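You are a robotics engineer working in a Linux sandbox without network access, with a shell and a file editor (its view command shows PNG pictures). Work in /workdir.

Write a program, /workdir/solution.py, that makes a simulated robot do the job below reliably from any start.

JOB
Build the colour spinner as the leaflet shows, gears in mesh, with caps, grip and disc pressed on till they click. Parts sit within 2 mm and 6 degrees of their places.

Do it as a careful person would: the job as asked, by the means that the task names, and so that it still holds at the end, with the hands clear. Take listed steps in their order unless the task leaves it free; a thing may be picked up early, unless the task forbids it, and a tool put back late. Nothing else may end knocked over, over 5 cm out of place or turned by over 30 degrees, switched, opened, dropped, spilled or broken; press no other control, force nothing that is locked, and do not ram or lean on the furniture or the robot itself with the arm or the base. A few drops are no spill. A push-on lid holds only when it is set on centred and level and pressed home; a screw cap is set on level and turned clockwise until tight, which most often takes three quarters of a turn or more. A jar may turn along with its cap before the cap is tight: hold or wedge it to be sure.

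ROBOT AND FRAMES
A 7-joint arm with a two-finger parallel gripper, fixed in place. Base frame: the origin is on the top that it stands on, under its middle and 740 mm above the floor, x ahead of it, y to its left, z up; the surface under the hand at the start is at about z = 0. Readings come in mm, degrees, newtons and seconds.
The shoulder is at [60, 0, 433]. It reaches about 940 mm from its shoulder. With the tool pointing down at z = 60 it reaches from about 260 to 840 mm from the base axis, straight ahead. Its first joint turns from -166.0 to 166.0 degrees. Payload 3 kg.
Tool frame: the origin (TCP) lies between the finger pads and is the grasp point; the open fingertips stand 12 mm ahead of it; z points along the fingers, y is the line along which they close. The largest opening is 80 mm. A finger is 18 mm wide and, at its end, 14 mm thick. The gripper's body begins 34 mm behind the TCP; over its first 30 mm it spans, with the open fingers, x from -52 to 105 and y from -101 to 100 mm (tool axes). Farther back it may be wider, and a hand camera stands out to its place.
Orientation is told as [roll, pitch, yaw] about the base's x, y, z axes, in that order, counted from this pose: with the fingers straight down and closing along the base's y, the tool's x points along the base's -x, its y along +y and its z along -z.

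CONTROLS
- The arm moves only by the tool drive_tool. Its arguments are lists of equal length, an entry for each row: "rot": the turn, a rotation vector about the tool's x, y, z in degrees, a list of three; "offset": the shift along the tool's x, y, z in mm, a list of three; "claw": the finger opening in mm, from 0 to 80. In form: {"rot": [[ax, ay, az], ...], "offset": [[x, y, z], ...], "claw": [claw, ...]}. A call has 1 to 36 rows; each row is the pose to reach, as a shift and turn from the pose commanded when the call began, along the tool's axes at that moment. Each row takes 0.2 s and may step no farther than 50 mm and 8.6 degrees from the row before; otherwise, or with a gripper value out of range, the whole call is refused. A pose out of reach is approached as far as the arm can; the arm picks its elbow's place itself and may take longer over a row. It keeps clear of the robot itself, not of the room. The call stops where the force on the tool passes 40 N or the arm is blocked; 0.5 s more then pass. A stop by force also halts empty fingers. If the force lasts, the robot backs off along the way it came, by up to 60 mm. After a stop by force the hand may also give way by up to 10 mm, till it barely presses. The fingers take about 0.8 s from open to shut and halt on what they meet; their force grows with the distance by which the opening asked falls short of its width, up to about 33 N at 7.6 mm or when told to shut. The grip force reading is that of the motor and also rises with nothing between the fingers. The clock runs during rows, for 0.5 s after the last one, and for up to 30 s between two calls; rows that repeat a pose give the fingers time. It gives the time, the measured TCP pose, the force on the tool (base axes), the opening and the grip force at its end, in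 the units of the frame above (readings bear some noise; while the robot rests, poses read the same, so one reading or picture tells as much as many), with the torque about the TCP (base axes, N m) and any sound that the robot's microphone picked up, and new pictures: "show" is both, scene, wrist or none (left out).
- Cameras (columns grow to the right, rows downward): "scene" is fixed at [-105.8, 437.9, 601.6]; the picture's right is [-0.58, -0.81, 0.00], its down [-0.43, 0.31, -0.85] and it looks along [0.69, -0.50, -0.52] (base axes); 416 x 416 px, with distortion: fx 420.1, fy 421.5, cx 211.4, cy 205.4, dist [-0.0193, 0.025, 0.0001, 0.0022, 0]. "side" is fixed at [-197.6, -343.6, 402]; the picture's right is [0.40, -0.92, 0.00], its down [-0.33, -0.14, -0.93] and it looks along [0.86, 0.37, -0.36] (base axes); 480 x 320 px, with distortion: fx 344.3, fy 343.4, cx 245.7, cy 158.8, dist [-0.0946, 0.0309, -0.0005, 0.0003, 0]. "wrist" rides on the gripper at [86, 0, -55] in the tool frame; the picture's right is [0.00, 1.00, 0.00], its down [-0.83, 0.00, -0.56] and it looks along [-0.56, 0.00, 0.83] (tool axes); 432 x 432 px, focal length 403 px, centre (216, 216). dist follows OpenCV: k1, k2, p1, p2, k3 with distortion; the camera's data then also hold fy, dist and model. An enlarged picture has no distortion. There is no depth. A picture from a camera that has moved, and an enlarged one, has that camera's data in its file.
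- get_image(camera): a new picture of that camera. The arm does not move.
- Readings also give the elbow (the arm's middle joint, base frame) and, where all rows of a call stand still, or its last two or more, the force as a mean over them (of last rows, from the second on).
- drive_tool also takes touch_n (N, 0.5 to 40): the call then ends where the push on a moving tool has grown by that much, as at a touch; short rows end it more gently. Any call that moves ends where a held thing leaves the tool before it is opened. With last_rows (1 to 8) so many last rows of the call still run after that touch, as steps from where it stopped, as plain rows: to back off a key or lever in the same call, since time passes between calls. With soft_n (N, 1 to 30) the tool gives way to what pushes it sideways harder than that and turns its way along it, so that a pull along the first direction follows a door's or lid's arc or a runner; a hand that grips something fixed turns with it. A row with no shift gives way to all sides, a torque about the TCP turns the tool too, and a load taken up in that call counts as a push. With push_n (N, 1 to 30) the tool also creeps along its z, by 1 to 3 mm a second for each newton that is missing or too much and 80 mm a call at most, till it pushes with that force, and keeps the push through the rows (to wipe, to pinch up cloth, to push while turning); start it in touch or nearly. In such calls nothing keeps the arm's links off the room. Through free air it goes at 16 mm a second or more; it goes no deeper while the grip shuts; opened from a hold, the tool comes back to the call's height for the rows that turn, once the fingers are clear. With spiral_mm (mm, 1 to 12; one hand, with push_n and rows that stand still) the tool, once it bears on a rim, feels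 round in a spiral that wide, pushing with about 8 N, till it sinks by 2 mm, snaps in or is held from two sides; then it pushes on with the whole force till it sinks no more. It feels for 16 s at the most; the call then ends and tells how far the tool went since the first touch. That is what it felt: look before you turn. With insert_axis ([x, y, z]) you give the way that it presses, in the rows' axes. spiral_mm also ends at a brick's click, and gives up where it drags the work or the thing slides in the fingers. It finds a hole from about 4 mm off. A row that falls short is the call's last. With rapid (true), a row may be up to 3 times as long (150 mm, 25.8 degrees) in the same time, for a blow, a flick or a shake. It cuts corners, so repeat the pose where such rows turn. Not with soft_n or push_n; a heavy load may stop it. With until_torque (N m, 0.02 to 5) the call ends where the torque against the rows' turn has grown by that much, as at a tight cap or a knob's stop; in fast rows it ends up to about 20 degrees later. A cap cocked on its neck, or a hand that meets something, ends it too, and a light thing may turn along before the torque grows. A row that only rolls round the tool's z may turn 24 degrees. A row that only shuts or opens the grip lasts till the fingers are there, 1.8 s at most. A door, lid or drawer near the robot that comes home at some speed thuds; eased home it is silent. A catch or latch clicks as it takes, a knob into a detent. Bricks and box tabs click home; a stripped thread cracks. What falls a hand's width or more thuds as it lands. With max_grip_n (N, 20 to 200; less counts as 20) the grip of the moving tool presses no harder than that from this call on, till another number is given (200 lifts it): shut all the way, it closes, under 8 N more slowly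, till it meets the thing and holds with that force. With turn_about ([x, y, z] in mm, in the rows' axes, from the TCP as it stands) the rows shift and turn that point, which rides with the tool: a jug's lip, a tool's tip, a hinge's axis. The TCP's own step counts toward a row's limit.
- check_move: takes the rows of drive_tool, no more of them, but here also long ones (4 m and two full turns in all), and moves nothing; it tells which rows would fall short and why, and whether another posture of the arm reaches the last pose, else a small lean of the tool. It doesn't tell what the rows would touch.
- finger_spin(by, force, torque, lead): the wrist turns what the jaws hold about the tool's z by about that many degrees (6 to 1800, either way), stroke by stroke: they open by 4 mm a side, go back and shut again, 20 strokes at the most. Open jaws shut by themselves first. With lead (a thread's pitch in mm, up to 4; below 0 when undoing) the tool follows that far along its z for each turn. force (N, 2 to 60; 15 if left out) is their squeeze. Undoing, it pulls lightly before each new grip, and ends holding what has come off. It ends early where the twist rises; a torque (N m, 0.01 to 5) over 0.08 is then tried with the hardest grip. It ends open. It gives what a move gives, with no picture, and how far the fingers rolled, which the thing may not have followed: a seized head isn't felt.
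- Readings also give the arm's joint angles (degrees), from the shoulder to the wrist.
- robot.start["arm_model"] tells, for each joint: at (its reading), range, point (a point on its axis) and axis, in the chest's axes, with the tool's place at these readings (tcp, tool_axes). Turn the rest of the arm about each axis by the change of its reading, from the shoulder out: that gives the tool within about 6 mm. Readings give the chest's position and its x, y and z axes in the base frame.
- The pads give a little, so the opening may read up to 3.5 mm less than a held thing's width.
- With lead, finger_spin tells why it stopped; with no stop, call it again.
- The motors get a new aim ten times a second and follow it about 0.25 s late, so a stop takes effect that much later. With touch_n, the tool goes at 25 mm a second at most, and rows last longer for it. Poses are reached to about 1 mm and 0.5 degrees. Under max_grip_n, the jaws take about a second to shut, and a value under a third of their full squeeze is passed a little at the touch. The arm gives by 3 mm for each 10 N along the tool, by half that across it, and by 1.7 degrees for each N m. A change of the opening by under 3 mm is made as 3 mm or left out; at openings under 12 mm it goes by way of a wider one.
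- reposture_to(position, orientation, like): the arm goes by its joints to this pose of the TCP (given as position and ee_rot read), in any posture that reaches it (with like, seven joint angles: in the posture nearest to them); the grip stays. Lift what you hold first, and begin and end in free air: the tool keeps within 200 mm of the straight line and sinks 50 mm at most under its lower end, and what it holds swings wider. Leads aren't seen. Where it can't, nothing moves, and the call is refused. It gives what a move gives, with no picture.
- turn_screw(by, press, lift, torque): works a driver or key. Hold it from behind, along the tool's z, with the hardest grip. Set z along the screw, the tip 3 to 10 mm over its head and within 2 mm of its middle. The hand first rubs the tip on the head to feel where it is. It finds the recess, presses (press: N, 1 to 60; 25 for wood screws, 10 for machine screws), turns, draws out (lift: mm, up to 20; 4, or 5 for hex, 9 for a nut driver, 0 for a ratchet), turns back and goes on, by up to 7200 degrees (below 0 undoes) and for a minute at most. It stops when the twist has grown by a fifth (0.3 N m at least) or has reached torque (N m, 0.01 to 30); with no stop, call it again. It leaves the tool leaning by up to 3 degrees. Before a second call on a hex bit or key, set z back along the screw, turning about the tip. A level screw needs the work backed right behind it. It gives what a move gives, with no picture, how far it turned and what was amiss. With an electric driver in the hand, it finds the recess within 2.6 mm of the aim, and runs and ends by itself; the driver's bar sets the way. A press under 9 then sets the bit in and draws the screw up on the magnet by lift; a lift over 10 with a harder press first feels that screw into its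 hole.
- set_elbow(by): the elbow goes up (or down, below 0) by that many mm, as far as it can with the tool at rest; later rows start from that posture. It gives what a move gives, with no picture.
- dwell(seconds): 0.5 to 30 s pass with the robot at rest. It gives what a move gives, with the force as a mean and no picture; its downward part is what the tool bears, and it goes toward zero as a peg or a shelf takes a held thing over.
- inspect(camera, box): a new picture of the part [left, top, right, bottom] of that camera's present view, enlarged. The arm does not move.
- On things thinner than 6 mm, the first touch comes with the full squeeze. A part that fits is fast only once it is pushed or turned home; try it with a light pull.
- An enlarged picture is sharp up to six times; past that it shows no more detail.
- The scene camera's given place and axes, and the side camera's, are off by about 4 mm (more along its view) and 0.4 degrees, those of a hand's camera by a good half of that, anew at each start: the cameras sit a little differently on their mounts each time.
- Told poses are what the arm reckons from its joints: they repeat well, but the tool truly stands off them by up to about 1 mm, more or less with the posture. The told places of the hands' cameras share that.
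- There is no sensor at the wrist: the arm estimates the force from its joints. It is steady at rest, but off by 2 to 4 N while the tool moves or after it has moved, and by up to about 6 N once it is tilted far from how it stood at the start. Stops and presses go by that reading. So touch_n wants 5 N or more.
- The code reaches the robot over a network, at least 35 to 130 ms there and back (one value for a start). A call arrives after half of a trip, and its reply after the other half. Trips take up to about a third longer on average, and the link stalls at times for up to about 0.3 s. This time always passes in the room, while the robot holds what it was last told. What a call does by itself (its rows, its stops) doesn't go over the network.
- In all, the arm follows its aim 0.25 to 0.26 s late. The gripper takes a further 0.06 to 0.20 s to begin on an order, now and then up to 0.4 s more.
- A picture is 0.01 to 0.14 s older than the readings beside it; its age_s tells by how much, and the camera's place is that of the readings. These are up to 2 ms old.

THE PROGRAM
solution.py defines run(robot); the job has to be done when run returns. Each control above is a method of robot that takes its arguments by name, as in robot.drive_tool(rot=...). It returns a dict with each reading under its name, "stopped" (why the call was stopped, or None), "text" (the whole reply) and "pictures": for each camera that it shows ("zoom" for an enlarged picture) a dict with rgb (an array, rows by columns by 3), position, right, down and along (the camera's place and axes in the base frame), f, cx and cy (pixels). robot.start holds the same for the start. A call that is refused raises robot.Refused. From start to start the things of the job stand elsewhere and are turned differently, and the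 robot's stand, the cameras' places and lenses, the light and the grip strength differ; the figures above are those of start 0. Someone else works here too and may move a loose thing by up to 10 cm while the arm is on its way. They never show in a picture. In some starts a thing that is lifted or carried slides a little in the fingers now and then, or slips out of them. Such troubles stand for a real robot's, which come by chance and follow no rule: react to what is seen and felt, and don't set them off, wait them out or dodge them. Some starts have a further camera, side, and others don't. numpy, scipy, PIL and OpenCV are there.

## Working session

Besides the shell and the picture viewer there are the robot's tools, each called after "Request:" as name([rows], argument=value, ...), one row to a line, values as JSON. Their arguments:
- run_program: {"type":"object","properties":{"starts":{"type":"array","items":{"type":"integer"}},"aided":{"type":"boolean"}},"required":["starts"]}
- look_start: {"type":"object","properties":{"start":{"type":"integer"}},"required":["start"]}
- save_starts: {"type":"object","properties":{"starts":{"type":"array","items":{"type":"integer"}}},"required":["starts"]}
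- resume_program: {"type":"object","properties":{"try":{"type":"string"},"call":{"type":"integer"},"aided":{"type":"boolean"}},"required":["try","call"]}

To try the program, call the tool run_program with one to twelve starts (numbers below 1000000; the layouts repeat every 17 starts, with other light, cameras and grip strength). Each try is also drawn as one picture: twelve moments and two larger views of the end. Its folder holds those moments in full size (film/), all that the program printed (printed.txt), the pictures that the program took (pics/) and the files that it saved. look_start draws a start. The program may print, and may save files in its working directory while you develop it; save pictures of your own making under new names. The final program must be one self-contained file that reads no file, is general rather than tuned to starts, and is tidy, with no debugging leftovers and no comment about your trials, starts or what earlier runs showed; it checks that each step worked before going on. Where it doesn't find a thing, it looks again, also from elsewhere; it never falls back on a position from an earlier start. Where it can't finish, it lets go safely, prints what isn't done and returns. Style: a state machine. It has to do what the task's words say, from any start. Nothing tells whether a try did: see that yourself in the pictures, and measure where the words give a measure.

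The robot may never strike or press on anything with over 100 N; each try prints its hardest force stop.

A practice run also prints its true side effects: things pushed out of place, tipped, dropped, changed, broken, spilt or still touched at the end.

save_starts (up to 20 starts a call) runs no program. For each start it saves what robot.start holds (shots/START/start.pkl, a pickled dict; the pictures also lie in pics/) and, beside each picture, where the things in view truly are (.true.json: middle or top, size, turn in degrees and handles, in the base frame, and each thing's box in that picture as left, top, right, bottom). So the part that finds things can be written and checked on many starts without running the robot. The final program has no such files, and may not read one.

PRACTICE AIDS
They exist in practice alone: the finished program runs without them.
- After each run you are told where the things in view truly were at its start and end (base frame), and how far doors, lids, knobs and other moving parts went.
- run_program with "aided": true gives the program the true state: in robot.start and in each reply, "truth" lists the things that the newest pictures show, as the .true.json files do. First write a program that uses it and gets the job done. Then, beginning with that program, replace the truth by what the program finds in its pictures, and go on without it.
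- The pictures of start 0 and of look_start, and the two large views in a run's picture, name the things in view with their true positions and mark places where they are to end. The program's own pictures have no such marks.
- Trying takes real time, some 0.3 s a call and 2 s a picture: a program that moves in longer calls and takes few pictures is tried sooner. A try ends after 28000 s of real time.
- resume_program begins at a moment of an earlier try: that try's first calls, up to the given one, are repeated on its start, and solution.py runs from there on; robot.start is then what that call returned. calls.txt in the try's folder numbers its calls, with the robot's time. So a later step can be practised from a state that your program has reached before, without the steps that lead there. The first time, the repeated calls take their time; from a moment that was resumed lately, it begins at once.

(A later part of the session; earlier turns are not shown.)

```bash
cd /workdir; cat src/a_core.py src/b_robot.py
```

```text
"""Builds the colour spinner: finds the kit with the wrist camera and fits its parts in the leaflet's order.

Lengths are in mm and angles in degrees. A pose is a 4 x 4 matrix. A part's frame has its origin in
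the middle of its foot and z along its bore. The plate's frame lies on the table under the plate's
middle, with x from axle A to axle D.
"""
from collections import Counter
from dataclasses import dataclass, replace
from enum import Enum, auto
from functools import lru_cache
from itertools import product

import cv2
import numpy as np
from scipy.optimize import least_squares
from scipy.spatial.transform import Rotation

X, Y, Z = np.eye(3)
DOWN = np.diag([-1.0, 1.0, -1.0])


# ---------------------------------------------------------------- geometry

def unit(v):
    return np.asarray(v, float) / np.linalg.norm(v)


def wrap(angle, period=360.0):
    return (angle + period / 2) % period - period / 2


def turn(vector):
    """The rotation matrix of a rotation vector."""
    return cv2.Rodrigues(np.radians(np.asarray(vector, float)))[0]


def turn_vector(matrix):
    return Rotation.from_matrix(matrix).as_rotvec(degrees=True)


def swing(a, b):
    """The rotation vector of the shortest turn that takes direction a to direction b."""
    normal = np.cross(a, b)
    size = np.linalg.norm(normal)
    return (normal / size if size > 1e-9 else X) * np.degrees(np.arctan2(size, np.dot(a, b)))


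def angle_between(a, b):
    return float(np.linalg.norm(swing(a, b)))


def turn_between(a, b):
    """The angle by which two poses are turned against each other."""
    return float(np.degrees(np.arccos(np.clip((np.trace(a[:3, :3].T @ b[:3, :3]) - 1) / 2, -1, 1))))


def distance_between(a, b):
    return float(np.linalg.norm(a[:3, 3] - b[:3, 3]))


def heading(v):
    return float(np.degrees(np.arctan2(v[1], v[0])))


def pose(position=(0, 0, 0), axes=np.eye(3)):
    result = np.eye(4)
    result[:3, :3], result[:3, 3] = axes, position
    return result


def inverse(frame):
    return pose(-frame[:3, :3].T @ frame[:3, 3], frame[:3, :3].T)


def apply(frame, points):
    return np.asarray(points, float) @ frame[:3, :3].T + frame[:3, 3]


def shifted(frame, step):
    return pose(frame[:3, 3] + step, frame[:3, :3])


def gap(a, b):
    """The level distance between two points."""
    return float(np.hypot(a[0] - b[0], a[1] - b[1]))


def tool_axes(yaw, pitch=0.0):
    """Fingers down, turned by yaw; a positive pitch raises the camera's side of the hand."""
    return turn(Z * yaw) @ turn(Y * pitch) @ DOWN


def lean_and_yaw(axes):
    lean = swing(-Z, axes[:, 2])
    return lean, heading(-(turn(-lean) @ axes)[:, 0])


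def ring(radius, z, count=48, x=0.0):
    angles = np.arange(count) * 2 * np.pi / count
    return np.stack([x + radius * np.cos(angles), radius * np.sin(angles), np.full(count, float(z))], 1)


def box_skin(low, high, spacing):
    """Points on the faces of a box."""
    ticks = [np.linspace(a, b, int(np.ceil((b - a) / spacing)) + 1) for a, b in zip(low, high)]
    points = np.stack(np.meshgrid(*ticks), -1).reshape(-1, 3)
    return points[(np.isclose(points, low) | np.isclose(points, high)).any(1)]


class Solid:
    """A box or an upright cylinder about a pose, for distance checks."""

    def __init__(self, frame, half, round_=False):
        self.frame, self.half, self.round = frame, np.asarray(half, float), round_
        self.middle = frame[:3, 3]
        self.reach = float(np.linalg.norm(self.half))
        self.top = self.middle[2] + float(np.abs(frame[2, :3]) @ self.half)

    @staticmethod
    def box(frame, low, high):
        low, high = np.asarray(low, float), np.asarray(high, float)
        return Solid(frame @ pose((low + high) / 2), (high - low) / 2)

    @staticmethod
    def rod(frame, radius, bottom, top, x=0.0, y=0.0):
        return Solid(frame @ pose((x, y, (bottom + top) / 2)), (radius, radius, (top - bottom) / 2), True)

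    def distance(self, points):
        local = np.abs((points - self.middle) @ self.frame[:3, :3])
        if self.round:
            over = np.stack([np.hypot(local[..., 0], local[..., 1]), local[..., 2]], -1) - self.half[1:]
        else:
            over = local - self.half
        return np.linalg.norm(np.maximum(over, 0), axis=-1) + np.minimum(over.max(-1), 0)


def clearance(balls, solids, limit=30.0):
    """The least distance between balls (rows of x, y, z, radius) and solids, up to a limit."""
    middle = balls[:, :3].mean(0)
    spread = float((np.linalg.norm(balls[:, :3] - middle, axis=1) + balls[:, 3]).max())
    for solid in solids:
        if solid.distance(middle) - spread < limit:
            limit = min(limit, float((solid.distance(balls[:, :3]) - balls[:, 3]).min()))
    return limit


def as_balls(points, radius):
    return np.column_stack([points, np.full(len(points), float(radius))])


def moved_balls(frame, balls):
    return np.column_stack([apply(frame, balls[:, :3]), balls[:, 3]])


# ---------------------------------------------------------------- the robot

TIP = 12.0
OPEN = 80.0
ROW_SHIFT, ROW_TURN = 42.0, 7.5
JOINT_ROOM = np.array([10, 10, 10, 7, 50, 8, 14])
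CAMERA_MOUNT = pose((85.6, 0.0, -54.65), np.array([[0, 1, 0], [-0.8271, 0, -0.5621], [-0.5621, 0, 0.8271]]).T)
CAMERA_SLANT = 34.2
STAND = [Solid.box(np.eye(4), (-300, -131, 70), (150, 217, 102)),
         Solid.rod(np.eye(4), 105, 0, 100, 40),
         Solid.rod(np.eye(4), 85, 100, 500, 60)]


@lru_cache(maxsize=None)
def finger_balls(opening):
    pad = box_skin((-9, 0, -6), (9, 14, TIP), 2.3)
    pad[:, 2] = np.minimum(pad[:, 2], TIP + 7 - np.abs(pad[:, 0]))
    finger = np.vstack([as_balls(pad, 0), as_balls(box_skin((-10, 10, -34), (10, 26, -10), 4), 1)])
    finger[:, 1] += opening / 2
    return np.vstack([finger, finger * (1, -1, 1, 1)])


@lru_cache(maxsize=None)
def body_balls():
    """The gripper's body with the box on its back, the camera on its stalk and the flange."""
    body = box_skin((-19, -102, -108), (19, 104, -34), 9)
    body[:, 0] *= 1 + (-34 - body[:, 2]) / 150
    camera = apply(CAMERA_MOUNT, box_skin((-13, -14, -27), (13, 14, -3), 7))
    return np.vstack([as_balls(np.vstack([body, camera, box_skin((-52, -13, -84), (-29, 13, -47), 7)]), 3),
                      as_balls(np.linspace((30, 0, -95), (85, 0, -73), 7), 9),
                      [[0, 0, -140, 52], [0, -55, -135, 40]]])


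@lru_cache(maxsize=None)
def hand_balls(opening):
    return np.vstack([finger_balls(opening), body_balls()])


class Kinematics:
    """The arm's joint chain, to tell beforehand whether a pose lies well within reach."""

    def __init__(self, start):
        model, chest = start['arm_model'], np.array(start['chest position'])
        self.at = np.array(model['at'])
        self.low, self.high = np.array(model['range']).T
        self.points, self.axes = np.array(model['point']) + chest, np.array([unit(a) for a in model['axis']])
        self.tool = pose(np.array(model['tcp']) + chest, np.array(model['tool_axes']).T)
        self.shoulder = self.points[0]

    def chain(self, joints):
        frame, points, axes = np.eye(4), [], []
        for point, axis, change in zip(self.points, self.axes, joints - self.at):
            points.append(apply(frame, point))
            axes.append(frame[:3, :3] @ axis)
            rotation = turn(axis * change)
            frame = frame @ pose(point - rotation @ point, rotation)
        return frame @ self.tool, np.array(points), np.array(axes)

    def azimuth(self, position):
        return heading(position - self.shoulder)

    def easiest_yaw(self, frame):
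        return self.azimuth(frame[:3, 3]) - (self.low[6] + self.high[6]) / 2

    def unwound(self, frame):
        """The tool's lean and its yaw, the latter on the turn that the last joint can follow."""
        lean, yaw = lean_and_yaw(frame[:3, :3])
        middle = self.easiest_yaw(frame)
        return lean, middle + wrap(yaw - middle)

    def solve(self, frame, near=None):
        """Joint angles for a pose, or None. Unless near given angles, they make the plain posture, clear of all stops."""
        azimuth = self.azimuth(frame[:3, 3])
        if near is None:
            joints, room = np.array([azimuth, 30, 0, 125, 0, 30, azimuth - self.unwound(frame)[1]]), JOINT_ROOM
        else:
            joints, room = np.array(near), 0
        weights = np.array([1, 1, 0.25, 1, 0.7, 1, 1])
        for _ in range(30):
            tool, points, axes = self.chain(joints)
            error = np.r_[frame[:3, 3] - tool[:3, 3], 4 * turn_vector(frame[:3, :3] @ tool[:3, :3].T)]
            if np.abs(error).max() < 1:
                plain = abs(joints[2]) < 45 and gap(points[5], self.shoulder) > 160
                return joints if plain or near is not None else None
            jacobian = np.vstack([np.radians(np.cross(axes, tool[:3, 3] - points)).T, 4 * axes.T]) * weights
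            step = weights * (jacobian.T @ np.linalg.solve(jacobian @ jacobian.T + 0.02 * np.eye(6), error))
            joints = np.clip(joints + step * min(1, 25 / np.abs(step).max()), self.low + room, self.high - room)
        return None

    def sweep(self, corners):
        """The postures and poses, a row apart, that the arm passes as its joints go evenly through some postures."""
        postures = np.vstack([np.linspace(a, b, int(np.abs(b - a).max()) + 2) for a, b in zip(corners, corners[1:])])
        poses, rows = [self.chain(joints)[0] for joints in postures], [0]
        for index, frame in enumerate(poses):
            if distance_between(poses[rows[-1]], frame) > ROW_SHIFT or turn_between(poses[rows[-1]], frame) > ROW_TURN:
                rows.append(index - 1)
        rows = rows[1:] + [len(poses) - 1]
        return postures[rows], [poses[index] for index in rows]

    def arm_balls(self, joints):
        """The wrist and the forearm."""
        tool, points, axes = self.chain(joints)
        wrist = points[5]
        return np.vstack([as_balls(np.linspace(wrist, apply(tool, (0, 0, -215)), 3), 62),
                          as_balls(np.linspace(wrist, wrist - 300 * axes[4], 6), 70),
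                          as_balls(wrist + np.outer((-60, 60), axes[5]), 55)])


class Arm:
    """Moves the tool to poses of the base frame."""

    def __init__(self, robot):
        self.robot = robot
        self.kinematics = Kinematics(robot.start)
        self.claw = OPEN
        self.aim, self.clicks = None, 0
        self.offset, self.comparisons = np.zeros(3), 0
        self.take(robot.start, None)
        self.home_azimuth = heading(self.at[:3, 3])

    def take(self, reply, aim):
        """Takes in a reply, and keeps the estimate of the commanded pose close to the readings."""
        self.reply = reply
        axes = Rotation.from_euler('xyz', reply['ee_rot'], degrees=True).as_matrix() @ DOWN
        self.at = pose(reply['position'] + self.offset, axes)
        self.joints, self.opening, self.stopped = reply['joint angles'], reply['opening'], reply['stopped']
        self.clicks += any(line.startswith('heard') and ('snap' in line or 'click' in line) for line in reply['text'].splitlines())
        self.arrived = aim is not None and not self.stopped and self.is_near(aim, 2.5, 1.3)
        if self.arrived:
            error = turn_vector(self.at[:3, :3] @ aim[:3, :3].T)
            self.aim = pose(aim[:3, 3] + 0.25 * (self.at - aim)[:3, 3], turn(0.25 * error) @ aim[:3, :3])
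        else:
            self.aim = self.at
        return self.arrived

    def compare(self, camera):
        """Learns by how much the readings stand off the places told for the wrist camera."""
        self.comparisons += 1
        change = (camera @ inverse(CAMERA_MOUNT) - self.at)[:3, 3] / self.comparisons
        self.offset, self.at, self.aim = self.offset + change, shifted(self.at, change), shifted(self.aim, change)

    def make_up(self, share):
        """Lets the next move make up for a share of the last one's level error."""
        self.aim = shifted(self.aim, share * (self.at - self.aim)[:3, 3] * (1, 1, 0))

    def is_near(self, frame, distance, angle):
        return distance_between(self.at, frame) < distance and turn_between(self.at, frame) < angle

    def rows(self, poses):
        steps, turns = [inverse(self.aim) @ frame for frame in poses], [np.zeros(3)]
        for step in steps:
            vector = turn_vector(step[:3, :3])
            long_way = vector * (1 - 360 / max(np.linalg.norm(vector), 1e-9))
            turns.append(min(vector, long_way, key=lambda way: np.linalg.norm(way - turns[-1])))
        return dict(rot=[vector.tolist() for vector in turns[1:]],
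                    offset=[step[:3, 3].tolist() for step in steps], claw=[float(self.claw)] * len(steps))

    def follow(self, poses, **options):
        for first in range(0, len(poses), 23):
            batch = poses[first:first + 23]
            if not self.take(self.robot.drive_tool(**self.rows(batch), **options), batch[-1]):
                break
        return self.arrived

    def line(self, start, goal, step=ROW_SHIFT):
        shift, twist = (goal - start)[:3, 3], turn_vector(goal[:3, :3] @ start[:3, :3].T)
        count = int(np.ceil(max(np.linalg.norm(shift) / step, np.linalg.norm(twist) / ROW_TURN, 1e-6)))
        return [pose(start[:3, 3] + shift * share, turn(twist * share) @ start[:3, :3])
                for share in np.arange(1, count + 1) / count]

    def arc(self, start, goal):
        """Poses from start to goal that keep round the shoulder and turn the way that the wrist can."""
        shoulder = self.kinematics.shoulder

        def values(frame):
            lean, yaw = self.kinematics.unwound(frame)
            return np.r_[gap(frame[:3, 3], shoulder), self.kinematics.azimuth(frame[:3, 3]), frame[2, 3], yaw, lean]

        first, last = values(start), values(goal)
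        change = last - first
        length = np.linalg.norm([change[0], np.radians(change[1]) * max(first[0], last[0]), change[2]])
        count = int(np.ceil(max(length / ROW_SHIFT, (abs(change[3]) + np.linalg.norm(change[4:])) / ROW_TURN, 1e-6)))
        return [pose(shoulder * (1, 1, 0) + turn(Z * v[1]) @ (v[0], 0, v[2]), turn(v[4:]) @ tool_axes(v[3]))
                for v in np.linspace(first, last, count + 1)[1:]]

    def move(self, *goals, step=ROW_SHIFT, **options):
        """Goes in straight lines through the goals."""
        poses = []
        for goal in goals:
            poses += self.line(poses[-1] if poses else self.aim, goal, step)
        return self.follow(poses, **options)

    def can_follow(self, poses):
        poses = poses[::-1][::int(np.ceil(len(poses) / 36))][::-1]
        return 'would fall short' not in str(self.robot.check_move(**self.rows(poses)))

    def set_claw(self, opening):
        self.claw = opening
        return self.follow([self.aim] * 2)

    def press(self, force, **options):
        """Pushes straight down with a force."""
        down = (-self.aim[2, :3]).tolist()
        self.take(self.robot.drive_tool(**self.rows([self.aim] * 10), push_n=force, insert_axis=down, **options), None)

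    def ease(self):
        """Takes most of a downward push off, by the way that the arm has given."""
        self.move(shifted(self.aim, Z * 0.3 * max(self.reply['contact_force'][2], 0)), step=5)

    def raise_elbow(self):
        """Keeps the elbow from wandering off to the side."""
        if abs(self.joints[2]) > 20:
            self.take(self.robot.set_elbow(by=150), self.aim)

    def rest(self, seconds=0.5):
        return self.take(self.robot.dwell(seconds=seconds), self.aim)
```

```bash
cd /workdir; cat src/c_kit.py; cat src/f_spot.py
```

```text
# ---------------------------------------------------------------- the kit, in the plate's frame

TABLE = (np.array([-900.0, -900.0, -50.0]), np.array([900.0, 900.0, 0.0]))
BOARD = (np.array([-330.0, -140.0, 0.0]), np.array([330.0, 60.0, 12.0]))
# Parts are not pushed beyond these bounds, which keep them off the table's edges.
SAFE_GROUND = (np.array([-320.0, -170.0]), np.array([320.0, 130.0]))
PLATE = (np.array([-85.0, -38.0, 12.0]), np.array([85.0, 38.0, 22.0]))
BOARD_TOP, PLATE_TOP = BOARD[1][2], PLATE[1][2]
AXLES = {'A': (-51.68, 61.6), 'B': (-17.23, 59.0), 'C': (17.23, 69.0), 'D': (51.68, 79.0)}
PEGS = [(-260, 10), (-160, 10), (160, 10), (260, 10), (-235, -95), (-180, -95), (-110, -95), (195, -95)]
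# The white bar and the letters A to D on the plate: middle, half size and area.
MARKS = [((-78.9, 0.0), (4.0, 20.5), 328.0), ((-51.85, -32.35), (4.5, 4.5), 45.0), ((-17.55, -32.05), (4.5, 4.5), 52.0),
         ((16.6, -32.05), (4.5, 4.5), 33.0), ((51.35, -32.05), (4.5, 4.5), 44.0)]
PLATE_DARKNESS = 0.55
CRANK_RADIUS = 17.3
LEAFLET_WIDTH, LEAFLET_LENGTH, LEAFLET_LEAN = 420.0, 300.0, 27.0


@dataclass(frozen=True)
class Tier:
    """A round section of a part. Teeth are their count, tip radius and phase; a taper is its width and length."""
    bottom: float
    top: float
    radius: float
    teeth: tuple = None
    taper: tuple = (0.25, 0.25)
    x: float = 0.0

    @property
    def outer(self):
        return self.teeth[1] if self.teeth else self.radius


@dataclass
class Piece:
    """A convex piece of a part. Its level orders the drawing; a flat piece faces up (1) or down (-1)."""
    corners: np.ndarray
    level: float
    facing: int = 0
    hole: bool = False


class Shape:
    """A part's form: convex pieces for drawing its outline, and rods and balls for distance checks.

    The pads may hold it between the two heights of held_at. Lying, it has the tilt and middle height of lies.
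    """

    def __init__(self, tiers, held_at, through=False, rings=(), bore=3.2, lies=None):
        self.tiers, self.held_at, self.lies = tiers, held_at, lies
        self.height = max(tier.top for tier in tiers)
        self.radius = max(tier.outer for tier in tiers)
        self.middle = Z * self.height / 2
        self.grasp_point = Z * max(held_at[1] - 7, np.mean(held_at))
        self.size = float(np.hypot(self.radius, self.height / 2))
        self.weight_height = np.average([(tier.bottom + tier.top) / 2 for tier in tiers],
                                        weights=[(tier.top - tier.bottom) * tier.radius ** 2 for tier in tiers])
        self.reversible = through and len(tiers) == 1
        self.cranked = any(tier.x for tier in tiers)
        counts = [tier.teeth[0] for tier in tiers if tier.teeth]
        self.pitch = 360 / max(counts) if counts else None
        self.period = 360 if self.cranked or not counts else 360 / np.gcd.reduce(counts)
        face = max(tier.top for tier in tiers if not tier.x)
        self.pieces = [piece for tier in tiers for piece in self.pieces_of(tier)]
        self.pieces += [Piece(ring(radius, face), face + 1 / radius, 1) for radius in rings]
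        self.pieces += [Piece(ring(bore, 0.8), -1, -1, True)] + [Piece(ring(bore, face - 1), face + 1, 1, True)] * through
        self.balls = as_balls(np.vstack([ring(tier.outer, z, 24, tier.x) for tier in tiers
                                         for z in np.linspace(tier.bottom, tier.top, 3)]), 0)

    @staticmethod
    def pieces_of(tier):
        level = (tier.bottom + tier.top) / 2
        face = ring(tier.radius - tier.taper[0], tier.top, x=tier.x)
        foot = ring(tier.radius - 0.25, tier.bottom, x=tier.x)
        wall = [ring(tier.radius, z, x=tier.x) for z in (tier.bottom + 0.25, tier.top - tier.taper[1])]
        pieces = [Piece(np.vstack([face, foot] + wall), level), Piece(face, level + 0.05, 1), Piece(foot, level - 0.05, -1)]
        if tier.teeth:
            count, tip, phase = tier.teeth
            tooth = [(radius, side * width, z) for radius, width in ((tier.radius, 1.3), (tip, 0.3))
                     for side in (-1, 1) for z in (tier.bottom + width, tier.top - width)]
            tooth = np.array(tooth + [(tier.radius, 0, tier.bottom), (tier.radius, 0, tier.top)])
            pieces += [Piece(tooth @ turn(Z * (phase + 360 * n / count)).T, level) for n in range(count)]
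        return pieces

    def held_tier(self):
        return next(tier for tier in self.tiers if tier.top >= self.held_at[1])

    def solids(self, frame):
        return [Solid.rod(frame, tier.outer, tier.bottom, tier.top, tier.x) for tier in self.tiers]


def spacer(length):
    return Shape([Tier(0, length, 7.95)], (max(2, length - 11), length), True, (4.0,), lies=(90, 8))


SHARP = (0.0, 0.0)
WHEEL = Tier(0, 8.1, 21.05, (24, 25.7, 7.5), SHARP)
SMALL_TEETH = (10, 11.7, 0.0)
PINION = Shape([Tier(0, 7.8, 15.1), Tier(7.8, 19.2, 7.4, SMALL_TEETH, SHARP), Tier(19.2, 43.3, 7.2),
                Tier(43.3, 51, 4.8, taper=(0.6, 0.6))], (24, 43), lies=(102, 11))
DOUBLE_GEAR = Shape([WHEEL, Tier(8.1, 19.1, 7.4, SMALL_TEETH, SHARP)], (10, 19), True, (4.1,))
CRANK_GEAR = Shape([WHEEL, Tier(8.1, 19.3, 9), Tier(8.1, 9.6, 4.25, x=CRANK_RADIUS),
                    Tier(9.6, 25.1, 2.95, taper=(0.9, 0.9), x=CRANK_RADIUS)], (10, 19), True, (4.1,))
CAP = Shape([Tier(0, 12.6, 6.9, taper=(0.3, 1.1))], (2, 12), lies=(90, 7))
GRIP = Shape([Tier(0, 22.7, 7.25, taper=(1.0, 2.8))], (2, 20), lies=(90, 7.5))
DISC = Shape([Tier(0, 10.9, 26.1)], (2, 10.9), rings=(23.9, 4.1), bore=5.3)


@dataclass(frozen=True)
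class Kind:
    """A kind of part. Its colour is a hue and a least saturation of log(red / green), log(blue / green), or a word."""
    name: str
    shape: Shape
    colour: object
    count: int = 1


WHITE_PINION = Kind('tall pinion', PINION, 'white')
SHORT_SPACER = Kind('short spacer', spacer(10), (221, 0.55))
MEDIUM_SPACER = Kind('medium spacer', spacer(20), (-52, 0.7))
LONG_SPACER = Kind('long spacer', spacer(30), (57, 0.35))
BLUE_GEAR = Kind('blue gear', DOUBLE_GEAR, (130, 0.3))
YELLOW_GEAR = Kind('yellow gear', DOUBLE_GEAR, (-80, 0.75))
RED_GEAR = Kind('crank gear', CRANK_GEAR, (-7, 0.35))
GOLD_CAP = Kind('axle cap', CAP, (-80, 0.65), 3)
BLACK_GRIP = Kind('crank grip', GRIP, 'black')
COLOUR_DISC = Kind('colour disc', DISC, 'rainbow')
AXLE_TIP = Kind('axle tip', Shape([Tier(0, 0.9, 3.0, taper=(0.9, 0.9))], (0, 0.9)), 'white')
KINDS = [COLOUR_DISC, BLUE_GEAR, YELLOW_GEAR, RED_GEAR, WHITE_PINION, LONG_SPACER, SHORT_SPACER, MEDIUM_SPACER,
         BLACK_GRIP, GOLD_CAP]


@dataclass(frozen=True)
class Step:
    """A step of the leaflet: the part, its axle and the height of its foot. The mate is a part that is there already."""
    kind: Kind
    axle: str
    height: float
    mate: Kind = None
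    clicks: bool = False

    @property
    def meshes(self):
        return bool(self.mate) and not self.clicks

    def __str__(self):
        return f'{self.kind.name} on ' + (f'the {self.mate.name}' if self.mate and self.clicks else f'axle {self.axle}')


STEPS = [Step(WHITE_PINION, 'A', 22),
         Step(SHORT_SPACER, 'B', 22), Step(BLUE_GEAR, 'B', 32, WHITE_PINION),
         Step(MEDIUM_SPACER, 'C', 22), Step(YELLOW_GEAR, 'C', 42, BLUE_GEAR),
         Step(LONG_SPACER, 'D', 22), Step(RED_GEAR, 'D', 52, YELLOW_GEAR),
         Step(GOLD_CAP, 'B', 52, clicks=True), Step(GOLD_CAP, 'C', 61.7, clicks=True), Step(GOLD_CAP, 'D', 71.7, clicks=True),
         Step(BLACK_GRIP, 'D', 63.2, RED_GEAR, True), Step(COLOUR_DISC, 'A', 66, WHITE_PINION, True)]


# ---------------------------------------------------------------- spotting things from above

def spot_parts(view, bench, kinds, blockers):
    """Places where a patch stands out like one of the kinds of parts, as (contrast, kind, place)."""
    spacing, border = 1.5, 40
    points = grid(bench.board, (-500, -260), (500, 300), spacing, BOARD_TOP)
    pixels = view.project(points)
    rgb, grey = sample(view.rgb, pixels), board_grey(view, bench.board)[1]
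    on_plate = np.any([(np.abs(apply(inverse(bench.plate), view.ground(pixels, z))[..., :2]) < PLATE[1][:2] + 4).all(-1)
                       for z in (BOARD_TOP, PLATE_TOP)], axis=0)
    inner = (slice(border, -border),) * 2
    spots = []
    for kind in kinds:
        shape = kind.shape
        core = 0.7 * shape.radius if shape.lies is None else min(0.6 * shape.radius, 6)
        if kind.colour == 'rainbow':
            hues = np.log(rgb + 8) - np.log(rgb + 8).mean(-1, keepdims=True)
            contrast = (patch_mean(np.linalg.norm(hues, axis=-1), core / spacing)
                        - np.linalg.norm(patch_mean(hues, core / spacing), axis=-1) - 0.1)
        else:
            middle = patch_mean(likeness(rgb, kind.colour, grey) - np.float32(PLATE_DARKNESS) * (on_plate & (kind is BLACK_GRIP)), core / spacing)
            offsets = np.round(ring((shape.size + core + 3) / spacing, 0, 12)[:, :2]).astype(int)
            round_about = np.sort([np.roll(middle, offset, (0, 1)) for offset in offsets], 0)
            contrast = np.minimum(middle - round_about[-4], middle + 0.25)
        contrast = blurred(contrast * view.shows(pixels, 3), 1.5)
        peaks = contrast == cv2.dilate(contrast, np.ones((int(2 * shape.size / spacing),) * 2))
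        for row, column in np.argwhere((peaks & (contrast > 0.2))[inner]) + border:
            place = view.ground(pixels[row, column], bench.support(points[row, column]) + 0.6 * shape.height)
            if not view.hidden([place, view.ground(pixels[row, column], place[2] / 2)], blockers).any():
                spots.append((float(contrast[row, column]), kind, place))
    return spots


def patch_mean(image, radius):
    patch = cv2.getStructuringElement(cv2.MORPH_ELLIPSE, (2 * round(radius) + 1,) * 2).astype(np.float32)
    return cv2.filter2D(image, -1, patch / patch.sum())


def find_leaflet(views, plate):
    """The frame of the leaflet's lower edge, with y away from the plate, and how much of that edge was seen."""
    spacing, half = 2.0, int(LEAFLET_WIDTH / 4)
    papers = []
    for view in views:
        papers.append(np.clip(4 * likeness(view.rgb, 'white', board_grey(view, plate)[1]), -1, 1))
    template = np.zeros((10, 2 * half + 21), np.float32)
    template[:5, 10:-10], template[6:9, 10:-10], template[6:9, :9], template[6:9, -9:] = -1 / 5, 1 / 3, -1 / 3, -1 / 3
    best = (0.0, None)
    for yaw in np.arange(-30, 30.1, 1.0):
        frame = plate @ pose((0, 180, 0), turn(Z * yaw))
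        points = grid(frame, (-500, -120), (500, 120), spacing, 0)
        plans = np.array([sample(paper, view.project(points), 0) for view, paper in zip(views, papers)])
        scores = cv2.matchTemplate(plans.sum(0) / np.maximum((plans != 0).sum(0), 1).astype(np.float32), template, cv2.TM_CCORR)
        _, score, _, (column, row) = cv2.minMaxLoc(scores / (4 * half))
        if score > best[0]:
            best = (score, pose(points[row + 5, column + half + 10], frame[:3, :3]))
    return best
```

```bash
cd /workdir; sed -n 1,290p src/g_plan.py
```

```text
# ---------------------------------------------------------------- the workplace, and plans for the hand in it

HOVER = 55.0
SIGHTING_HEIGHT = 48.0
SIGHT_ROOM = 14.0
NUDGE = 36.0
MOST_LEAN = 60.0
MOST_FITTING_LEAN = 26.0
# What a plan costs more if the part has to be stood up first, or even laid down and then stood up.
STANDING_COST, LAYING_COST = 60.0, 200.0


@dataclass(eq=False)
class Thing:
    """A part, where it was last seen, and the step that it has been fitted for."""
    kind: Kind
    frame: np.ndarray
    quality: float = 1.0
    step: Step = None
    perched: bool = False
    clicked: bool = False

    @property
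    def middle(self):
        return apply(self.frame, self.kind.shape.middle)


class Bench:
    """What is known of the workplace. Room that is not yet known to be free counts as taken."""

    def __init__(self):
        self.plate = self.board = self.leaflet = None
        self.things = []

    def move_plate(self, frame):
        """The plate lies loose on the board, and takes along what sits on its axles."""
        change, self.plate = frame @ inverse(self.plate), frame
        for thing in self.things:
            if thing.step or thing.perched:
                thing.frame = change @ thing.frame

    def support(self, point, margin=0.0):
        """The height of the plate, the board or the table under a point."""
        for frame, (low, high) in ((self.plate, PLATE), (self.board, BOARD)):
            place = apply(inverse(frame), point)[:2]
            if ((place > low[:2] - margin) & (place < high[:2] + margin)).all():
                return self.board[2, 3] + high[2]
        return self.board[2, 3]

    def tall_solids(self):
        if self.plate is None:
            return STAND + [Solid.box(np.eye(4), (-1500, -1500, -50), (1500, 1500, 290))]
        foot, half = (self.board @ pose((0, 130, 0)), 450) if self.leaflet is None else (self.leaflet, LEAFLET_WIDTH / 2 + 8)
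        leaning = foot @ pose(axes=turn(-X * LEAFLET_LEAN))
        return STAND + [Solid.box(leaning, (-half, -8, -20), (half, 100, LEAFLET_LENGTH + 8))]

    def obstacles(self, without=None):
        """All that stands on the table and the board."""
        if self.plate is None:
            return self.tall_solids()
        return (self.tall_solids() + [Solid.box(self.plate, *PLATE)] + self.axles()
                + [Solid.rod(self.board, 3.5, BOARD_TOP, BOARD_TOP + 7, x, y) for x, y in PEGS] + self.parts(without))

    def solids(self, without=None):
        ground = [] if self.plate is None else [Solid.box(self.board, *box) for box in (TABLE, BOARD)]
        return ground + self.obstacles(without)

    def axles(self):
        return [Solid.rod(self.plate, 3, PLATE_TOP, top, x) for x, top in AXLES.values()]

    def parts(self, without=None):
        return [solid for thing in self.things if thing is not without for solid in thing.kind.shape.solids(thing.frame)]

    def loose(self, kind):
        return [thing for thing in self.things if thing.kind is kind and not thing.step]

    def missing(self, least_quality=0.0):
        return [kind for kind in KINDS
                if sum(thing.kind is kind and thing.quality > least_quality for thing in self.things) < kind.count]

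    def note(self, new):
        """Notes a part. Of too many of a kind, the one that fitted its picture worst was a mistake."""
        self.things.append(new)
        if sum(thing.kind is new.kind for thing in self.things) > new.kind.count:
            self.things.remove(min(self.loose(new.kind), key=lambda thing: thing.quality))

    def mate(self, step):
        return next(thing for thing in self.things if thing.kind is step.mate and thing.step)

    def seat(self, step):
        """The pose of the step's part when it is home, and the height of the tip of the axle or pin that takes it."""
        x, top = AXLES[step.axle]
        seat = self.plate @ pose((x, 0, step.height))
        if not (step.mate and step.clicks):
            return seat, self.plate[2, 3] + top
        mate = self.mate(step)
        pin = mate.kind.shape.tiers[-1]
        tip = apply(mate.frame, (pin.x, 0, pin.top))
        return pose((*tip[:2], seat[2, 3]), seat[:3, :3]), tip[2]

    def spins(self, step, spin):
        """The turns on its seat, from the plate's x, that suit the step's part: a gear's gaps must take its mate's teeth."""
        if not step.meshes:
            return spin + np.arange(0.0, 360, 6)
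        (count, _, phase), (mate_count, _, mate_phase) = WHEEL.teeth, SMALL_TEETH
        mate_tooth = wrap(heading((inverse(self.plate) @ self.mate(step).frame)[:, 0]) + mate_phase, 360 / mate_count)
        return 180 - mate_tooth * mate_count / count - phase + (np.arange(count) + 0.5) * 360 / count


@dataclass
class Plan:
    """A pose of the tool, the pose that it comes from, and the opening that clears the part.

    A final plan fits the part. One with a stroke pushes it.
    """
    cost: float
    tool: np.ndarray
    hover: np.ndarray = None
    opening: float = OPEN
    final: bool = False
    stroke: np.ndarray = None


def cheapest(options, check, enough=12):
    """Of options (cost, value), the plan that is cheapest with the cost that its check adds; None if none passes."""
    plans = []
    for cost, value in sorted(options, key=lambda option: option[0]):
        if any(cost >= plan.cost for plan in plans) or len(plans) >= enough:
            break
        plan = check(value)
        if plan:
            plans.append(replace(plan, cost=plan.cost + cost))
    return min(plans, key=lambda plan: plan.cost, default=None)


def lean_of(axes):
    return float(np.degrees(np.arccos(np.clip(-axes[2, 2], -1, 1))))


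def lowest(frame, balls):
    return float((balls[:, :3] @ frame[2, :3] - balls[:, 3]).min() + frame[2, 3])


def by_its_ends(held):
    return abs(held[1, 2]) > 0.7


def grip_width(shape, held=np.eye(4)):
    tier = shape.held_tier()
    if by_its_ends(held):
        return shape.height
    return 2 * tier.outer * (np.cos(np.pi / tier.teeth[0]) if tier.teeth else 1)


def most_standing_lean(shape):
    """The lean from which a part that is let go is sure to settle on its foot."""
    return 0.6 * np.degrees(np.arctan2(shape.tiers[0].outer, shape.weight_height))


def pinched(shape, held):
    """The pose in the hand that a part takes when the fingers close on it."""
    axis = held[:3, 2]
    point, kept = (shape.middle, Y) if by_its_ends(held) else (shape.grasp_point, X + Z)
    axes = turn(swing(axis, axis * kept)) @ held[:3, :3]
    return pose(apply(held, point) * (1, 0, 1) - axes @ point, axes)


def settled(shape, frame):
    """The pose in which a part comes to rest when it is let go on a level top."""
    level = lowest(frame, shape.balls)
    if frame[2, 2] > 0.5 or not shape.lies:
        return pose((*frame[:2, 3], level), turn(swing(frame[:3, 2], Z)) @ frame[:3, :3])
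    lying = turn(Z * heading(frame[:3, 2])) @ turn(Y * shape.lies[0])
    return centred(shape, np.r_[apply(frame, shape.middle)[:2], level + shape.lies[1]], lying)


def resting(shape, held, lean):
    """The tool's pose when the held part, leaning by that much, touches a level top at the origin."""
    righting = swing(DOWN @ held[:3, 2], Z)
    axes = turn(righting * (1 - lean / max(np.linalg.norm(righting), 1e-6))) @ DOWN
    part = pose(axes=axes) @ held
    return pose(-np.r_[apply(part, shape.middle * (lean > 60))[:2], lowest(part, shape.balls)], axes)


def least_lean(shape, held):
    """How nearly upright the hand can stand the held part on a level top."""
    for lean in np.arange(0.0, 120, 3):
        tool = resting(shape, held, lean)
        if lean_of(tool) < MOST_LEAN and lowest(tool, body_balls()) > 3:
            return lean
    return 180.0


class Planner:
    """Finds poses and paths in which the arm reaches and touches nothing."""

    def __init__(self, arm, bench):
        self.arm, self.bench = arm, bench
        self.failed = []

    def effort(self, frame, start=None):
        """The cost of turning the hand to a pose, which is high near the wrist's stops and near poses that have failed."""
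        unwound = self.arm.kinematics.unwound
        (lean, yaw), (lean_now, yaw_now) = unwound(frame), unwound(self.arm.aim if start is None else start)
        return (0.04 * (abs(yaw - yaw_now) + np.linalg.norm(lean - lean_now))
                + 0.4 * max(0, abs(yaw - self.arm.kinematics.easiest_yaw(frame)) - 135)
                + 60 * sum(distance_between(frame, bad) < 70 and turn_between(frame, bad) < 25 for bad in self.failed))

    def links_clear(self, joints):
        solids = self.bench.tall_solids()
        return clearance(self.arm.kinematics.arm_balls(joints), [solids[0], solids[-1]]) > 8

    def reaches(self, frame, easily=True):
        """Whether the arm takes a pose with its links clear. Unless that has to be easy, one at the edge of its reach passes."""
        joints = self.arm.kinematics.solve(frame)
        return not easily if joints is None else self.links_clear(joints)

    def room(self, frames, balls, solids, limit=8.0):
        for frame in frames:
            limit = clearance(moved_balls(frame, balls), solids, limit)
            if limit < 0:
                break
        return limit

    def margin(self, frames, opening, solids):
        """The hand's clearance over some poses; its body must keep farther off than its fingers."""
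        body = self.room(frames, body_balls(), solids, 10.0) - 2
        return body if body < 0 else min(body, self.room(frames, finger_balls(round(opening)), solids))

    def leg(self, frame, height, balls, solids):
        """A free pose at that height or above to which the hand can rise, straight or away from the robot; else None."""
        rise = max(0.0, height - frame[2, 3])
        outward = unit((frame[:3, 3] - self.arm.kinematics.shoulder) * (1, 1, 0))
        least = min(2, self.room([frame], balls, solids) - 0.5)
        tops = [shifted(frame, Z * rise + outward * share * max(rise, 20)) for share in (0, 0.5, 1, 1.5)]
        for easily, top in product((True, False), tops):
            if (self.room([top], balls, solids, 14) > 12 and self.room(self.arm.line(frame, top, 12), balls, solids) > least
                    and self.reaches(top, easily)):
                return top
        return None

    def joint_crossing(self, first, last, lifted=False):
        """Poses that the joints sweep on their way to the plain posture, which undoes any winding of the wrist."""
        kinematics = self.arm.kinematics
        begin, end = kinematics.solve(first, self.arm.joints), kinematics.solve(last)
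        if begin is None or end is None:
            return None
        postures, poses = kinematics.sweep([begin] + [np.r_[begin[0], 0, 0, 135, begin[4:]]] * lifted + [end])
        return poses if all(map(self.links_clear, postures)) else None

    def lifted_crossing(self, first, last):
        return self.joint_crossing(first, last, lifted=True)

    def arc_crossing(self, first, last):
        poses = self.arm.arc(first, last)
        return poses if all(self.reaches(frame, False) for frame in poses[2::3]) else None

    def routes(self, goal, balls, solids):
        """Free paths to a pose, the best first. Those to a far pose rise, cross above everything and come down."""
        start, line = self.arm.aim, self.arm.line
        near = distance_between(start, goal) < 45 and turn_between(start, goal) < 35
        if near and self.room(line(start, goal, 15), balls, solids) > 2:
            yield line(start, goal)
        unknown = Solid.box(np.eye(4), (-1500, -1500, -50), (1500, 1500, 55))
        for crossing in (self.joint_crossing, self.arc_crossing, self.lifted_crossing):
            for height in (90, 110, 135, 165, 200, 250, 310, 390):
                first, last = (self.leg(frame, height, balls, solids) for frame in (start, goal))
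                across = first is not None and last is not None and crossing(first, last)
                if across and self.room(across, balls, solids + [unknown], 14) > 12:
                    up, down = (line(a, b) if distance_between(a, b) > 1 else [] for a, b in ((start, first), (last, goal)))
                    yield up + across + down
                    break

    def sight_room(self, frame, target):
        """How far the line of sight from a pose to a target keeps off the stand and the leaflet."""
        line = as_balls(np.linspace(target, (frame @ CAMERA_MOUNT)[:3, 3], 60), 0)
        return SIGHT_ROOM if self.bench.plate is None else clearance(line, self.bench.tall_solids(), SIGHT_ROOM)

    def viewpoint(self, target, distance, yaws, slants, high=0.0):
        """A pose from which the camera sees a target that high above its picture's middle; first choices are preferred."""
        solids = self.bench.solids()

        def check(frame):
            sight = self.sight_room(frame, target)
            if sight > 2 and self.room([frame], hand_balls(OPEN), solids, 25) > 20 and self.reaches(frame):
                return Plan(2 * (SIGHT_ROOM - sight), frame)
            return None
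```

```bash
cd /workdir; sed -n 290,530p src/g_plan.py
```

```text
        options = []
        for yaw, slant in product(yaws, slants):
            axes = tool_axes(yaw, CAMERA_SLANT - high - slant)
            camera = pose(axes=axes) @ CAMERA_MOUNT @ pose(axes=turn(X * high))
            frame = pose(target - camera[:3, 3] - distance * camera[:3, 2], axes)
            options.append((abs(slant - slants[0]) + 0.05 * abs(wrap(yaw - yaws[0])) + self.effort(frame), frame))
        return cheapest(options, check)

    # -- taking a part

    def taking(self, thing, step):
        return (self.grasp(thing, step) or self.end_grasp(thing) or self.grasp(thing, step, spacing=3)
                or self.nudge(thing))

    def grasp(self, thing, step, supposed=None, spacing=10):
        """A grasp from which the part can be fitted, or else stood up, or else laid down in a better place.

        For a supposed pose of the part, it is a plain grasp from which it can be stood up.
        """
        shape, frame = thing.kind.shape, thing.frame if supposed is None else supposed
        solids, obstacles, own = self.bench.solids(thing), self.bench.obstacles(thing), shape.solids(frame)
        tier, centre = shape.held_tier(), apply(frame, shape.grasp_point)
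        most_detour = np.inf if supposed is None else LAYING_COST
        if tier.teeth:
            spins = (np.arange(tier.teeth[0]) + 0.5) * 360 / tier.teeth[0] - 90
        else:
            spins = np.arange(0.0, 360, spacing if supposed is None else 180)
            if not shape.cranked:
                spins += heading(frame[:3, :3].T @ (Z if abs(frame[2, 2]) < 0.9 else -self.arm.aim[:3, 0]))
        options = []
        for skew, pitch in product((0, -10, 10, -20, 20) if supposed is None else [0], np.arange(-180.0, 180, 5)):
            slant = turn(X * skew) @ turn(Y * pitch) @ DOWN
            turns = frame[:3, :3] @ Rotation.from_euler('z', spins, degrees=True).as_matrix() @ slant
            turns = turns[(-turns[:, 2, 2] > np.cos(np.radians(MOST_LEAN))) & (np.abs(turns[:, 2, 1]) < 0.45)]
            detour = self.detour(shape, inverse(pose(shape.grasp_point, slant))) if len(turns) else np.inf
            options += [(detour + 2 * abs(skew) + 0.3 * lean_of(axes) + 40 * abs(axes[2, 1]) + self.effort(pose(centre, axes)),
                         (axes, skew, detour)) for axes in turns if detour < most_detour]

        def check(option):
            axes, skew, detour = option
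            nominal = pose(centre - 6 * axes[:, 2], axes)
            if self.room([nominal], body_balls(), solids) < -8 or not self.reaches(nominal):
                return None
            for spare in (14, 7):
                opening = 2 * tier.outer + spare + min(shape.height, 18) * np.sin(np.radians(abs(skew)))
                for shortfall, tool in self.pad_places(shape, frame, axes, opening, solids):
                    hover = tool @ pose(-Z * HOVER)
                    way = [tool, tool @ pose(-Z * 12), tool @ pose(-Z * 30), shifted(tool, Z * 8), hover]
                    if min(self.margin(way, opening, solids), self.margin(way[:3], opening, own)) < 0.8:
                        continue
                    if not (self.reaches(tool) and self.reaches(hover)):
                        return None
                    held = inverse(tool) @ frame
                    if detour < STANDING_COST:
                        fitting = self.fitting(thing, held, step, hover)
                        further = np.clip(fitting.cost - 12, 0, STANDING_COST) if fitting else STANDING_COST
                    else:
                        further = max(0, self.detour(shape, held) - detour)
                    tight = max(0, 6 - self.margin(way[:1], opening, obstacles))
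                    cost = shortfall + 3 * tight + (14 - spare) / 2 + further
                    return Plan(cost, tool, hover, opening) if detour + further < most_detour else None
            return None

        return cheapest(options, check, 12 if supposed is None else 1)

    @staticmethod
    def detour(shape, held):
        """The cost of getting a part that is held like this upright on its axle."""
        slant = lean_of(held)
        if slant <= MOST_FITTING_LEAN:
            return slant
        lean = least_lean(shape, held)
        if lean <= most_standing_lean(shape):
            return STANDING_COST + 40 * lean / most_standing_lean(shape)
        return LAYING_COST + 0.1 * abs(slant - 90) if shape.lies and lean < 115 else np.inf

    @staticmethod
    def pad_places(shape, frame, axes, opening, solids):
        """Poses with these axes, deep and shallow, that put much of the part's axis between the pads; with their costs."""
        (low, high), tier, centre = shape.held_at, shape.held_tier(), apply(frame, shape.grasp_point)
        line = apply(frame, np.outer(np.arange(max(low - 2, tier.bottom), high + 0.1, 0.5), Z))
        steps = np.array(list(product(np.arange(-9, 9.1), [0], np.arange(-14, 4.1))))
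        origins = centre + steps @ axes.T
        local = (line[None] - origins[:, None]) @ axes
        held = 0.5 * ((np.abs(local[..., 0]) < 8.2) & (np.abs(local[..., 2] - 3) < 8.2)).sum(1)
        corners = [(x, side * y, z) for x, z in ((-9, 4), (-9, 10), (-7, TIP), (0, TIP), (7, TIP), (9, 10), (9, 4))
                   for y in (grip_width(shape) / 2, opening / 2 + 7, opening / 2 + 14) for side in (-1, 1)]
        corners = origins[:, None] + np.array(corners) @ axes.T
        room = np.min([solid.distance(corners).min(1) for solid in solids if solid.distance(centre) < 70]
                      + [np.full(len(origins), 9.0)], axis=0)
        if axes[:, 2] @ frame[:3, 2] < -0.85:
            room = np.minimum(room, ((corners - frame[:3, 3]) @ frame[:3, 2]).min(1) - low + 1.8)
        off_centre = np.linalg.norm(np.cross(local[:, 0] - 3 * Z, axes.T @ frame[:3, 2]), axis=1)
        costs = (1.5 * np.maximum(min(14, held.max()) - held, 0) + 1.2 * off_centre + 8 * np.maximum(1.7 - room, 0)
                 + 0.2 * np.linalg.norm(steps + 3 * Z, axis=1))
        places = []
        for allowed in (room > 1, room > 3.5, (room > 1) & (steps[:, 2] < -7)):
            allowed = np.flatnonzero(allowed & (held >= 4.5))
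            if len(allowed):
                best = allowed[costs[allowed].argmin()]
                places.append((0.5 * costs[best], pose(origins[best], axes)))
        return places

    def end_grasp(self, thing):
        """A grasp by the ends of a lying part, which serves to lay it down elsewhere."""
        shape, solids = thing.kind.shape, self.bench.solids(thing)
        if len(shape.tiers) > 1 or abs(thing.frame[2, 2]) > 0.3:
            return None
        opening, level = round(shape.height + 10), lowest(thing.frame, shape.balls)

        def check(tool):
            hover = tool @ pose(-Z * HOVER)
            margin = self.margin([tool, tool @ pose(-Z * 20), shifted(tool, Z * 8), hover], opening, solids)
            if margin < 0.8 or not (self.reaches(tool) and self.reaches(hover)):
                return None
            return Plan(3 * (8 - margin), tool, hover, opening)

        options = []
        for side, skew, pitch, shift in product((90, -90), (0, -8, 8, -16, 16), range(-40, 41, 10), (0, -3, 3, -5, 5)):
            tool = pose(thing.middle, tool_axes(heading(thing.frame[:3, 2]) + side + skew, pitch)) @ pose(X * shift)
            tool = tool @ pose(Z * (level + 2.5 - lowest(tool, finger_balls(opening))) / tool[2, 2])
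            options.append((abs(shift) + abs(skew) + 0.3 * abs(pitch) + self.effort(tool), tool))
        return cheapest(options, check)

    def stances(self, point, level, solids):
        """Poses, with their costs, in which the shut fingers come down to a level at a point and the hand has room."""
        leans = [np.zeros(3)] + [way * lean for lean in (15, 30, 42) for way in ring(1, 0, 12)]
        found = []
        for yaw, lean in product(range(0, 360, 15), leans):
            tool = pose(point, turn(lean) @ tool_axes(yaw)) @ pose(-Z * 8)
            tool = shifted(tool, Z * (level + 2.5 - lowest(tool, finger_balls(0))))
            room = self.room([tool, tool @ pose(-Z * HOVER)], body_balls(), solids, 20)
            if room > 0 and abs(tool[2, 1]) < 0.35 and self.reaches(tool):
                found.append((0.2 * lean_of(tool) + 20 * abs(tool[2, 1]) + 0.5 * (20 - room) + self.effort(tool), tool))
        return sorted(found, key=lambda stance: stance[0])[:80]

    def nudge(self, thing):
        """A push with the shut fingers that moves a part, which they can't get round, to where there is more room."""
        bench, shape, fingers = self.bench, thing.kind.shape, finger_balls(0)
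        solids, own, level = bench.solids(thing), shape.solids(thing.frame), lowest(thing.frame, shape.balls)

        def check(option):
            way, tool = option
            behind = (shifted(tool, -way * back) for back in range(8, 80, 2))
            tool = next(frame for frame in behind if self.room([frame, frame @ pose(-Z * 12)], fingers, own) > 2)
            stroke, hover = way * (NUDGE + 2), tool @ pose(-Z * HOVER)
            frames = [shifted(frame, stroke * share) for frame in (tool, tool @ pose(-Z * 20), hover) for share in (0, 0.5, 1)]
            margin = self.margin(frames, 0, solids) if self.room([tool], fingers, solids) > 1.2 else 0
            if margin < 1.2 or not all(map(self.reaches, (tool, hover, shifted(tool, stroke)))):
                return None
            return Plan(10 * max(0, 2.5 - margin) + 10 - self.room(frames, body_balls(), solids, 10), tool, hover, 0, stroke=stroke)

        options, stances = [], self.stances(thing.middle, level, bench.tall_solids())
        least_room = min(0.5, self.room([shifted(thing.frame, 2 * Z)], shape.balls, solids) - 0.5)
        for way in ring(1, 0, 24):
            end, frames = thing.middle + way * NUDGE, [shifted(thing.frame, way * NUDGE * share + 2 * Z) for share in (0.3, 0.6, 1)]
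            place = apply(inverse(bench.board), end)[:2]
            safe = (place > SAFE_GROUND[0]).all() and (place < SAFE_GROUND[1]).all() and bench.support(end, -8) > level - 5
            if not safe or self.room(frames, shape.balls, solids) < least_room:
                continue
            crowding = (sum(max(0, 35 - solid.distance(end)) for solid in solids if solid.top > level + 5)
                        + sum(max(0, 130 - solid.distance(end + 70 * Z)) for solid in bench.tall_solids()))
            for (cost, tool), aside in product(stances, (0, -6, 6, -12, 12)):
                aslant = abs(wrap(heading(way) - heading(tool[:3, 1]), 90))
                options.append((crowding + cost + 0.2 * aslant + 1.5 * abs(aside), (way, shifted(tool, np.cross(Z, way) * aside))))
        return cheapest(options, check)

    # -- putting a part

    def fitting(self, thing, held, step, start=None):
        """Brings the part, held at that pose in the hand, to its seat. A spacer may slide the last bit by itself."""
        if lean_of(held) > MOST_FITTING_LEAN + 3:
            return None
        shape, solids = thing.kind.shape, self.bench.solids(thing)
        start = self.arm.aim if start is None else start
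        seat, tip = self.bench.seat(step)
        width = grip_width(shape)
        spins = self.bench.spins(step, heading((inverse(seat) @ start @ held)[:, 0]))
        options = []
        for spin, short in product(spins, (0, 5, 10, 13) if shape.reversible else [0]):
            tool = shifted(spun(seat, spin), Z * short) @ inverse(held)
            pin_astray = max(0, abs(wrap(spin)) - 8) * shape.cranked
            options.append((self.effort(tool, start) + 3 * pin_astray + 0.6 * short, (tool, short)))

        def check(option):
            tool, short = option
            hover = shifted(tool, Z * (tip - seat[2, 3] - short)) @ pose((-0.3 * shape.radius, 0, -SIGHTING_HEIGHT))
            way = [tool, tool @ pose(-Z * 15), tool @ pose(-Z * HOVER)]
            margin = self.room(way[:1], finger_balls(round(width)), solids)
            margin = min(margin, self.margin(way, width + 8, solids)) if margin > 0.3 else margin
            if margin < 0.3 or not (self.reaches(tool) and self.reaches(hover)):
                return None
            tight = max(0, 7 - self.room(way[:1], body_balls(), solids))
            return Plan(3 * tight + 10 * max(0, 1.8 - margin), tool, hover, width + 8, True)

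        return cheapest(options, check)

    def free_spots(self, thing):
        """Spots of the board with room for the part, well apart from each other, with their costs."""
        plate = self.bench.board
        spots = grid(plate, BOARD[0][:2] + (90, 25), BOARD[1][:2] - (90, 25), 10, BOARD_TOP).reshape(-1, 3)
        room = np.min([solid.distance(spots + 5 * Z) for solid in self.bench.obstacles(thing)], axis=0) - thing.kind.shape.size
        to_thing, to_plate, to_arm = (np.linalg.norm((spots - point)[:, :2], axis=1)
                                      for point in (thing.middle, plate[:3, 3], self.arm.kinematics.shoulder))
        costs = np.maximum(45 - room, 0) + 0.03 * (to_thing + to_plate) + 0.2 * np.maximum(340 - to_arm, 0)
        chosen = []
        for index in np.argsort(costs):
            if room[index] > 10 and len(chosen) < 8 and all(gap(spots[index], spot) > 35 for _, spot in chosen):
                chosen.append((costs[index], spots[index]))
        return chosen

    def setting_down(self, thing, held, step):
        """Stands the held part on a free spot of the board, or lays it down there such that it can be stood up."""
        shape, solids, obstacles = thing.kind.shape, self.bench.solids(thing), self.bench.obstacles(thing)
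        opening, spots = grip_width(shape, held) + 12, self.free_spots(thing)
        leans = [(40 * lean / most_standing_lean(shape), lean)
                 for lean in np.arange(0, min(most_standing_lean(shape), lean_of(held)) + 0.1, 3)]
        if shape.lies:
            leans += [(LAYING_COST + abs(extra), shape.lies[0] + extra) for extra in (0, -10, 10, 20)]
        options = []
        for lean_cost, lean in leans:
            rest = resting(shape, held, lean)
            drop = max(0, 1.2 - lowest(rest, finger_balls(round(opening))))
            if drop > 3 or lean_of(rest) > MOST_LEAN or lowest(rest, body_balls()) + drop < 3 - BOARD_TOP:
                continue
            for (spot_cost, spot), yaw in product(spots, heading(-self.arm.aim[:3, 0]) + np.arange(0, 360, 30)):
                tool = pose(spot + Z * drop, turn(Z * yaw)) @ rest
                options.append((lean_cost + spot_cost + 6 * drop + self.effort(tool), (tool, drop, lean)))

        def check(option):
            tool, drop, lean = option
            way, hover = [tool, tool @ pose(-Z * 20), tool @ pose(-Z * HOVER)], shifted(tool, Z * 45)
            if self.margin(way, opening, solids) < 0.5 or not (self.reaches(tool) and self.reaches(hover)):
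                return None
            if lean > 60 and not self.grasp(thing, step, settled(shape, shifted(tool, -Z * drop) @ held)):
                return None
            return Plan(2 * max(0, 10 - self.room(way, hand_balls(round(opening)), obstacles, 10)), tool, hover, opening)

        return cheapest(options, check)
```

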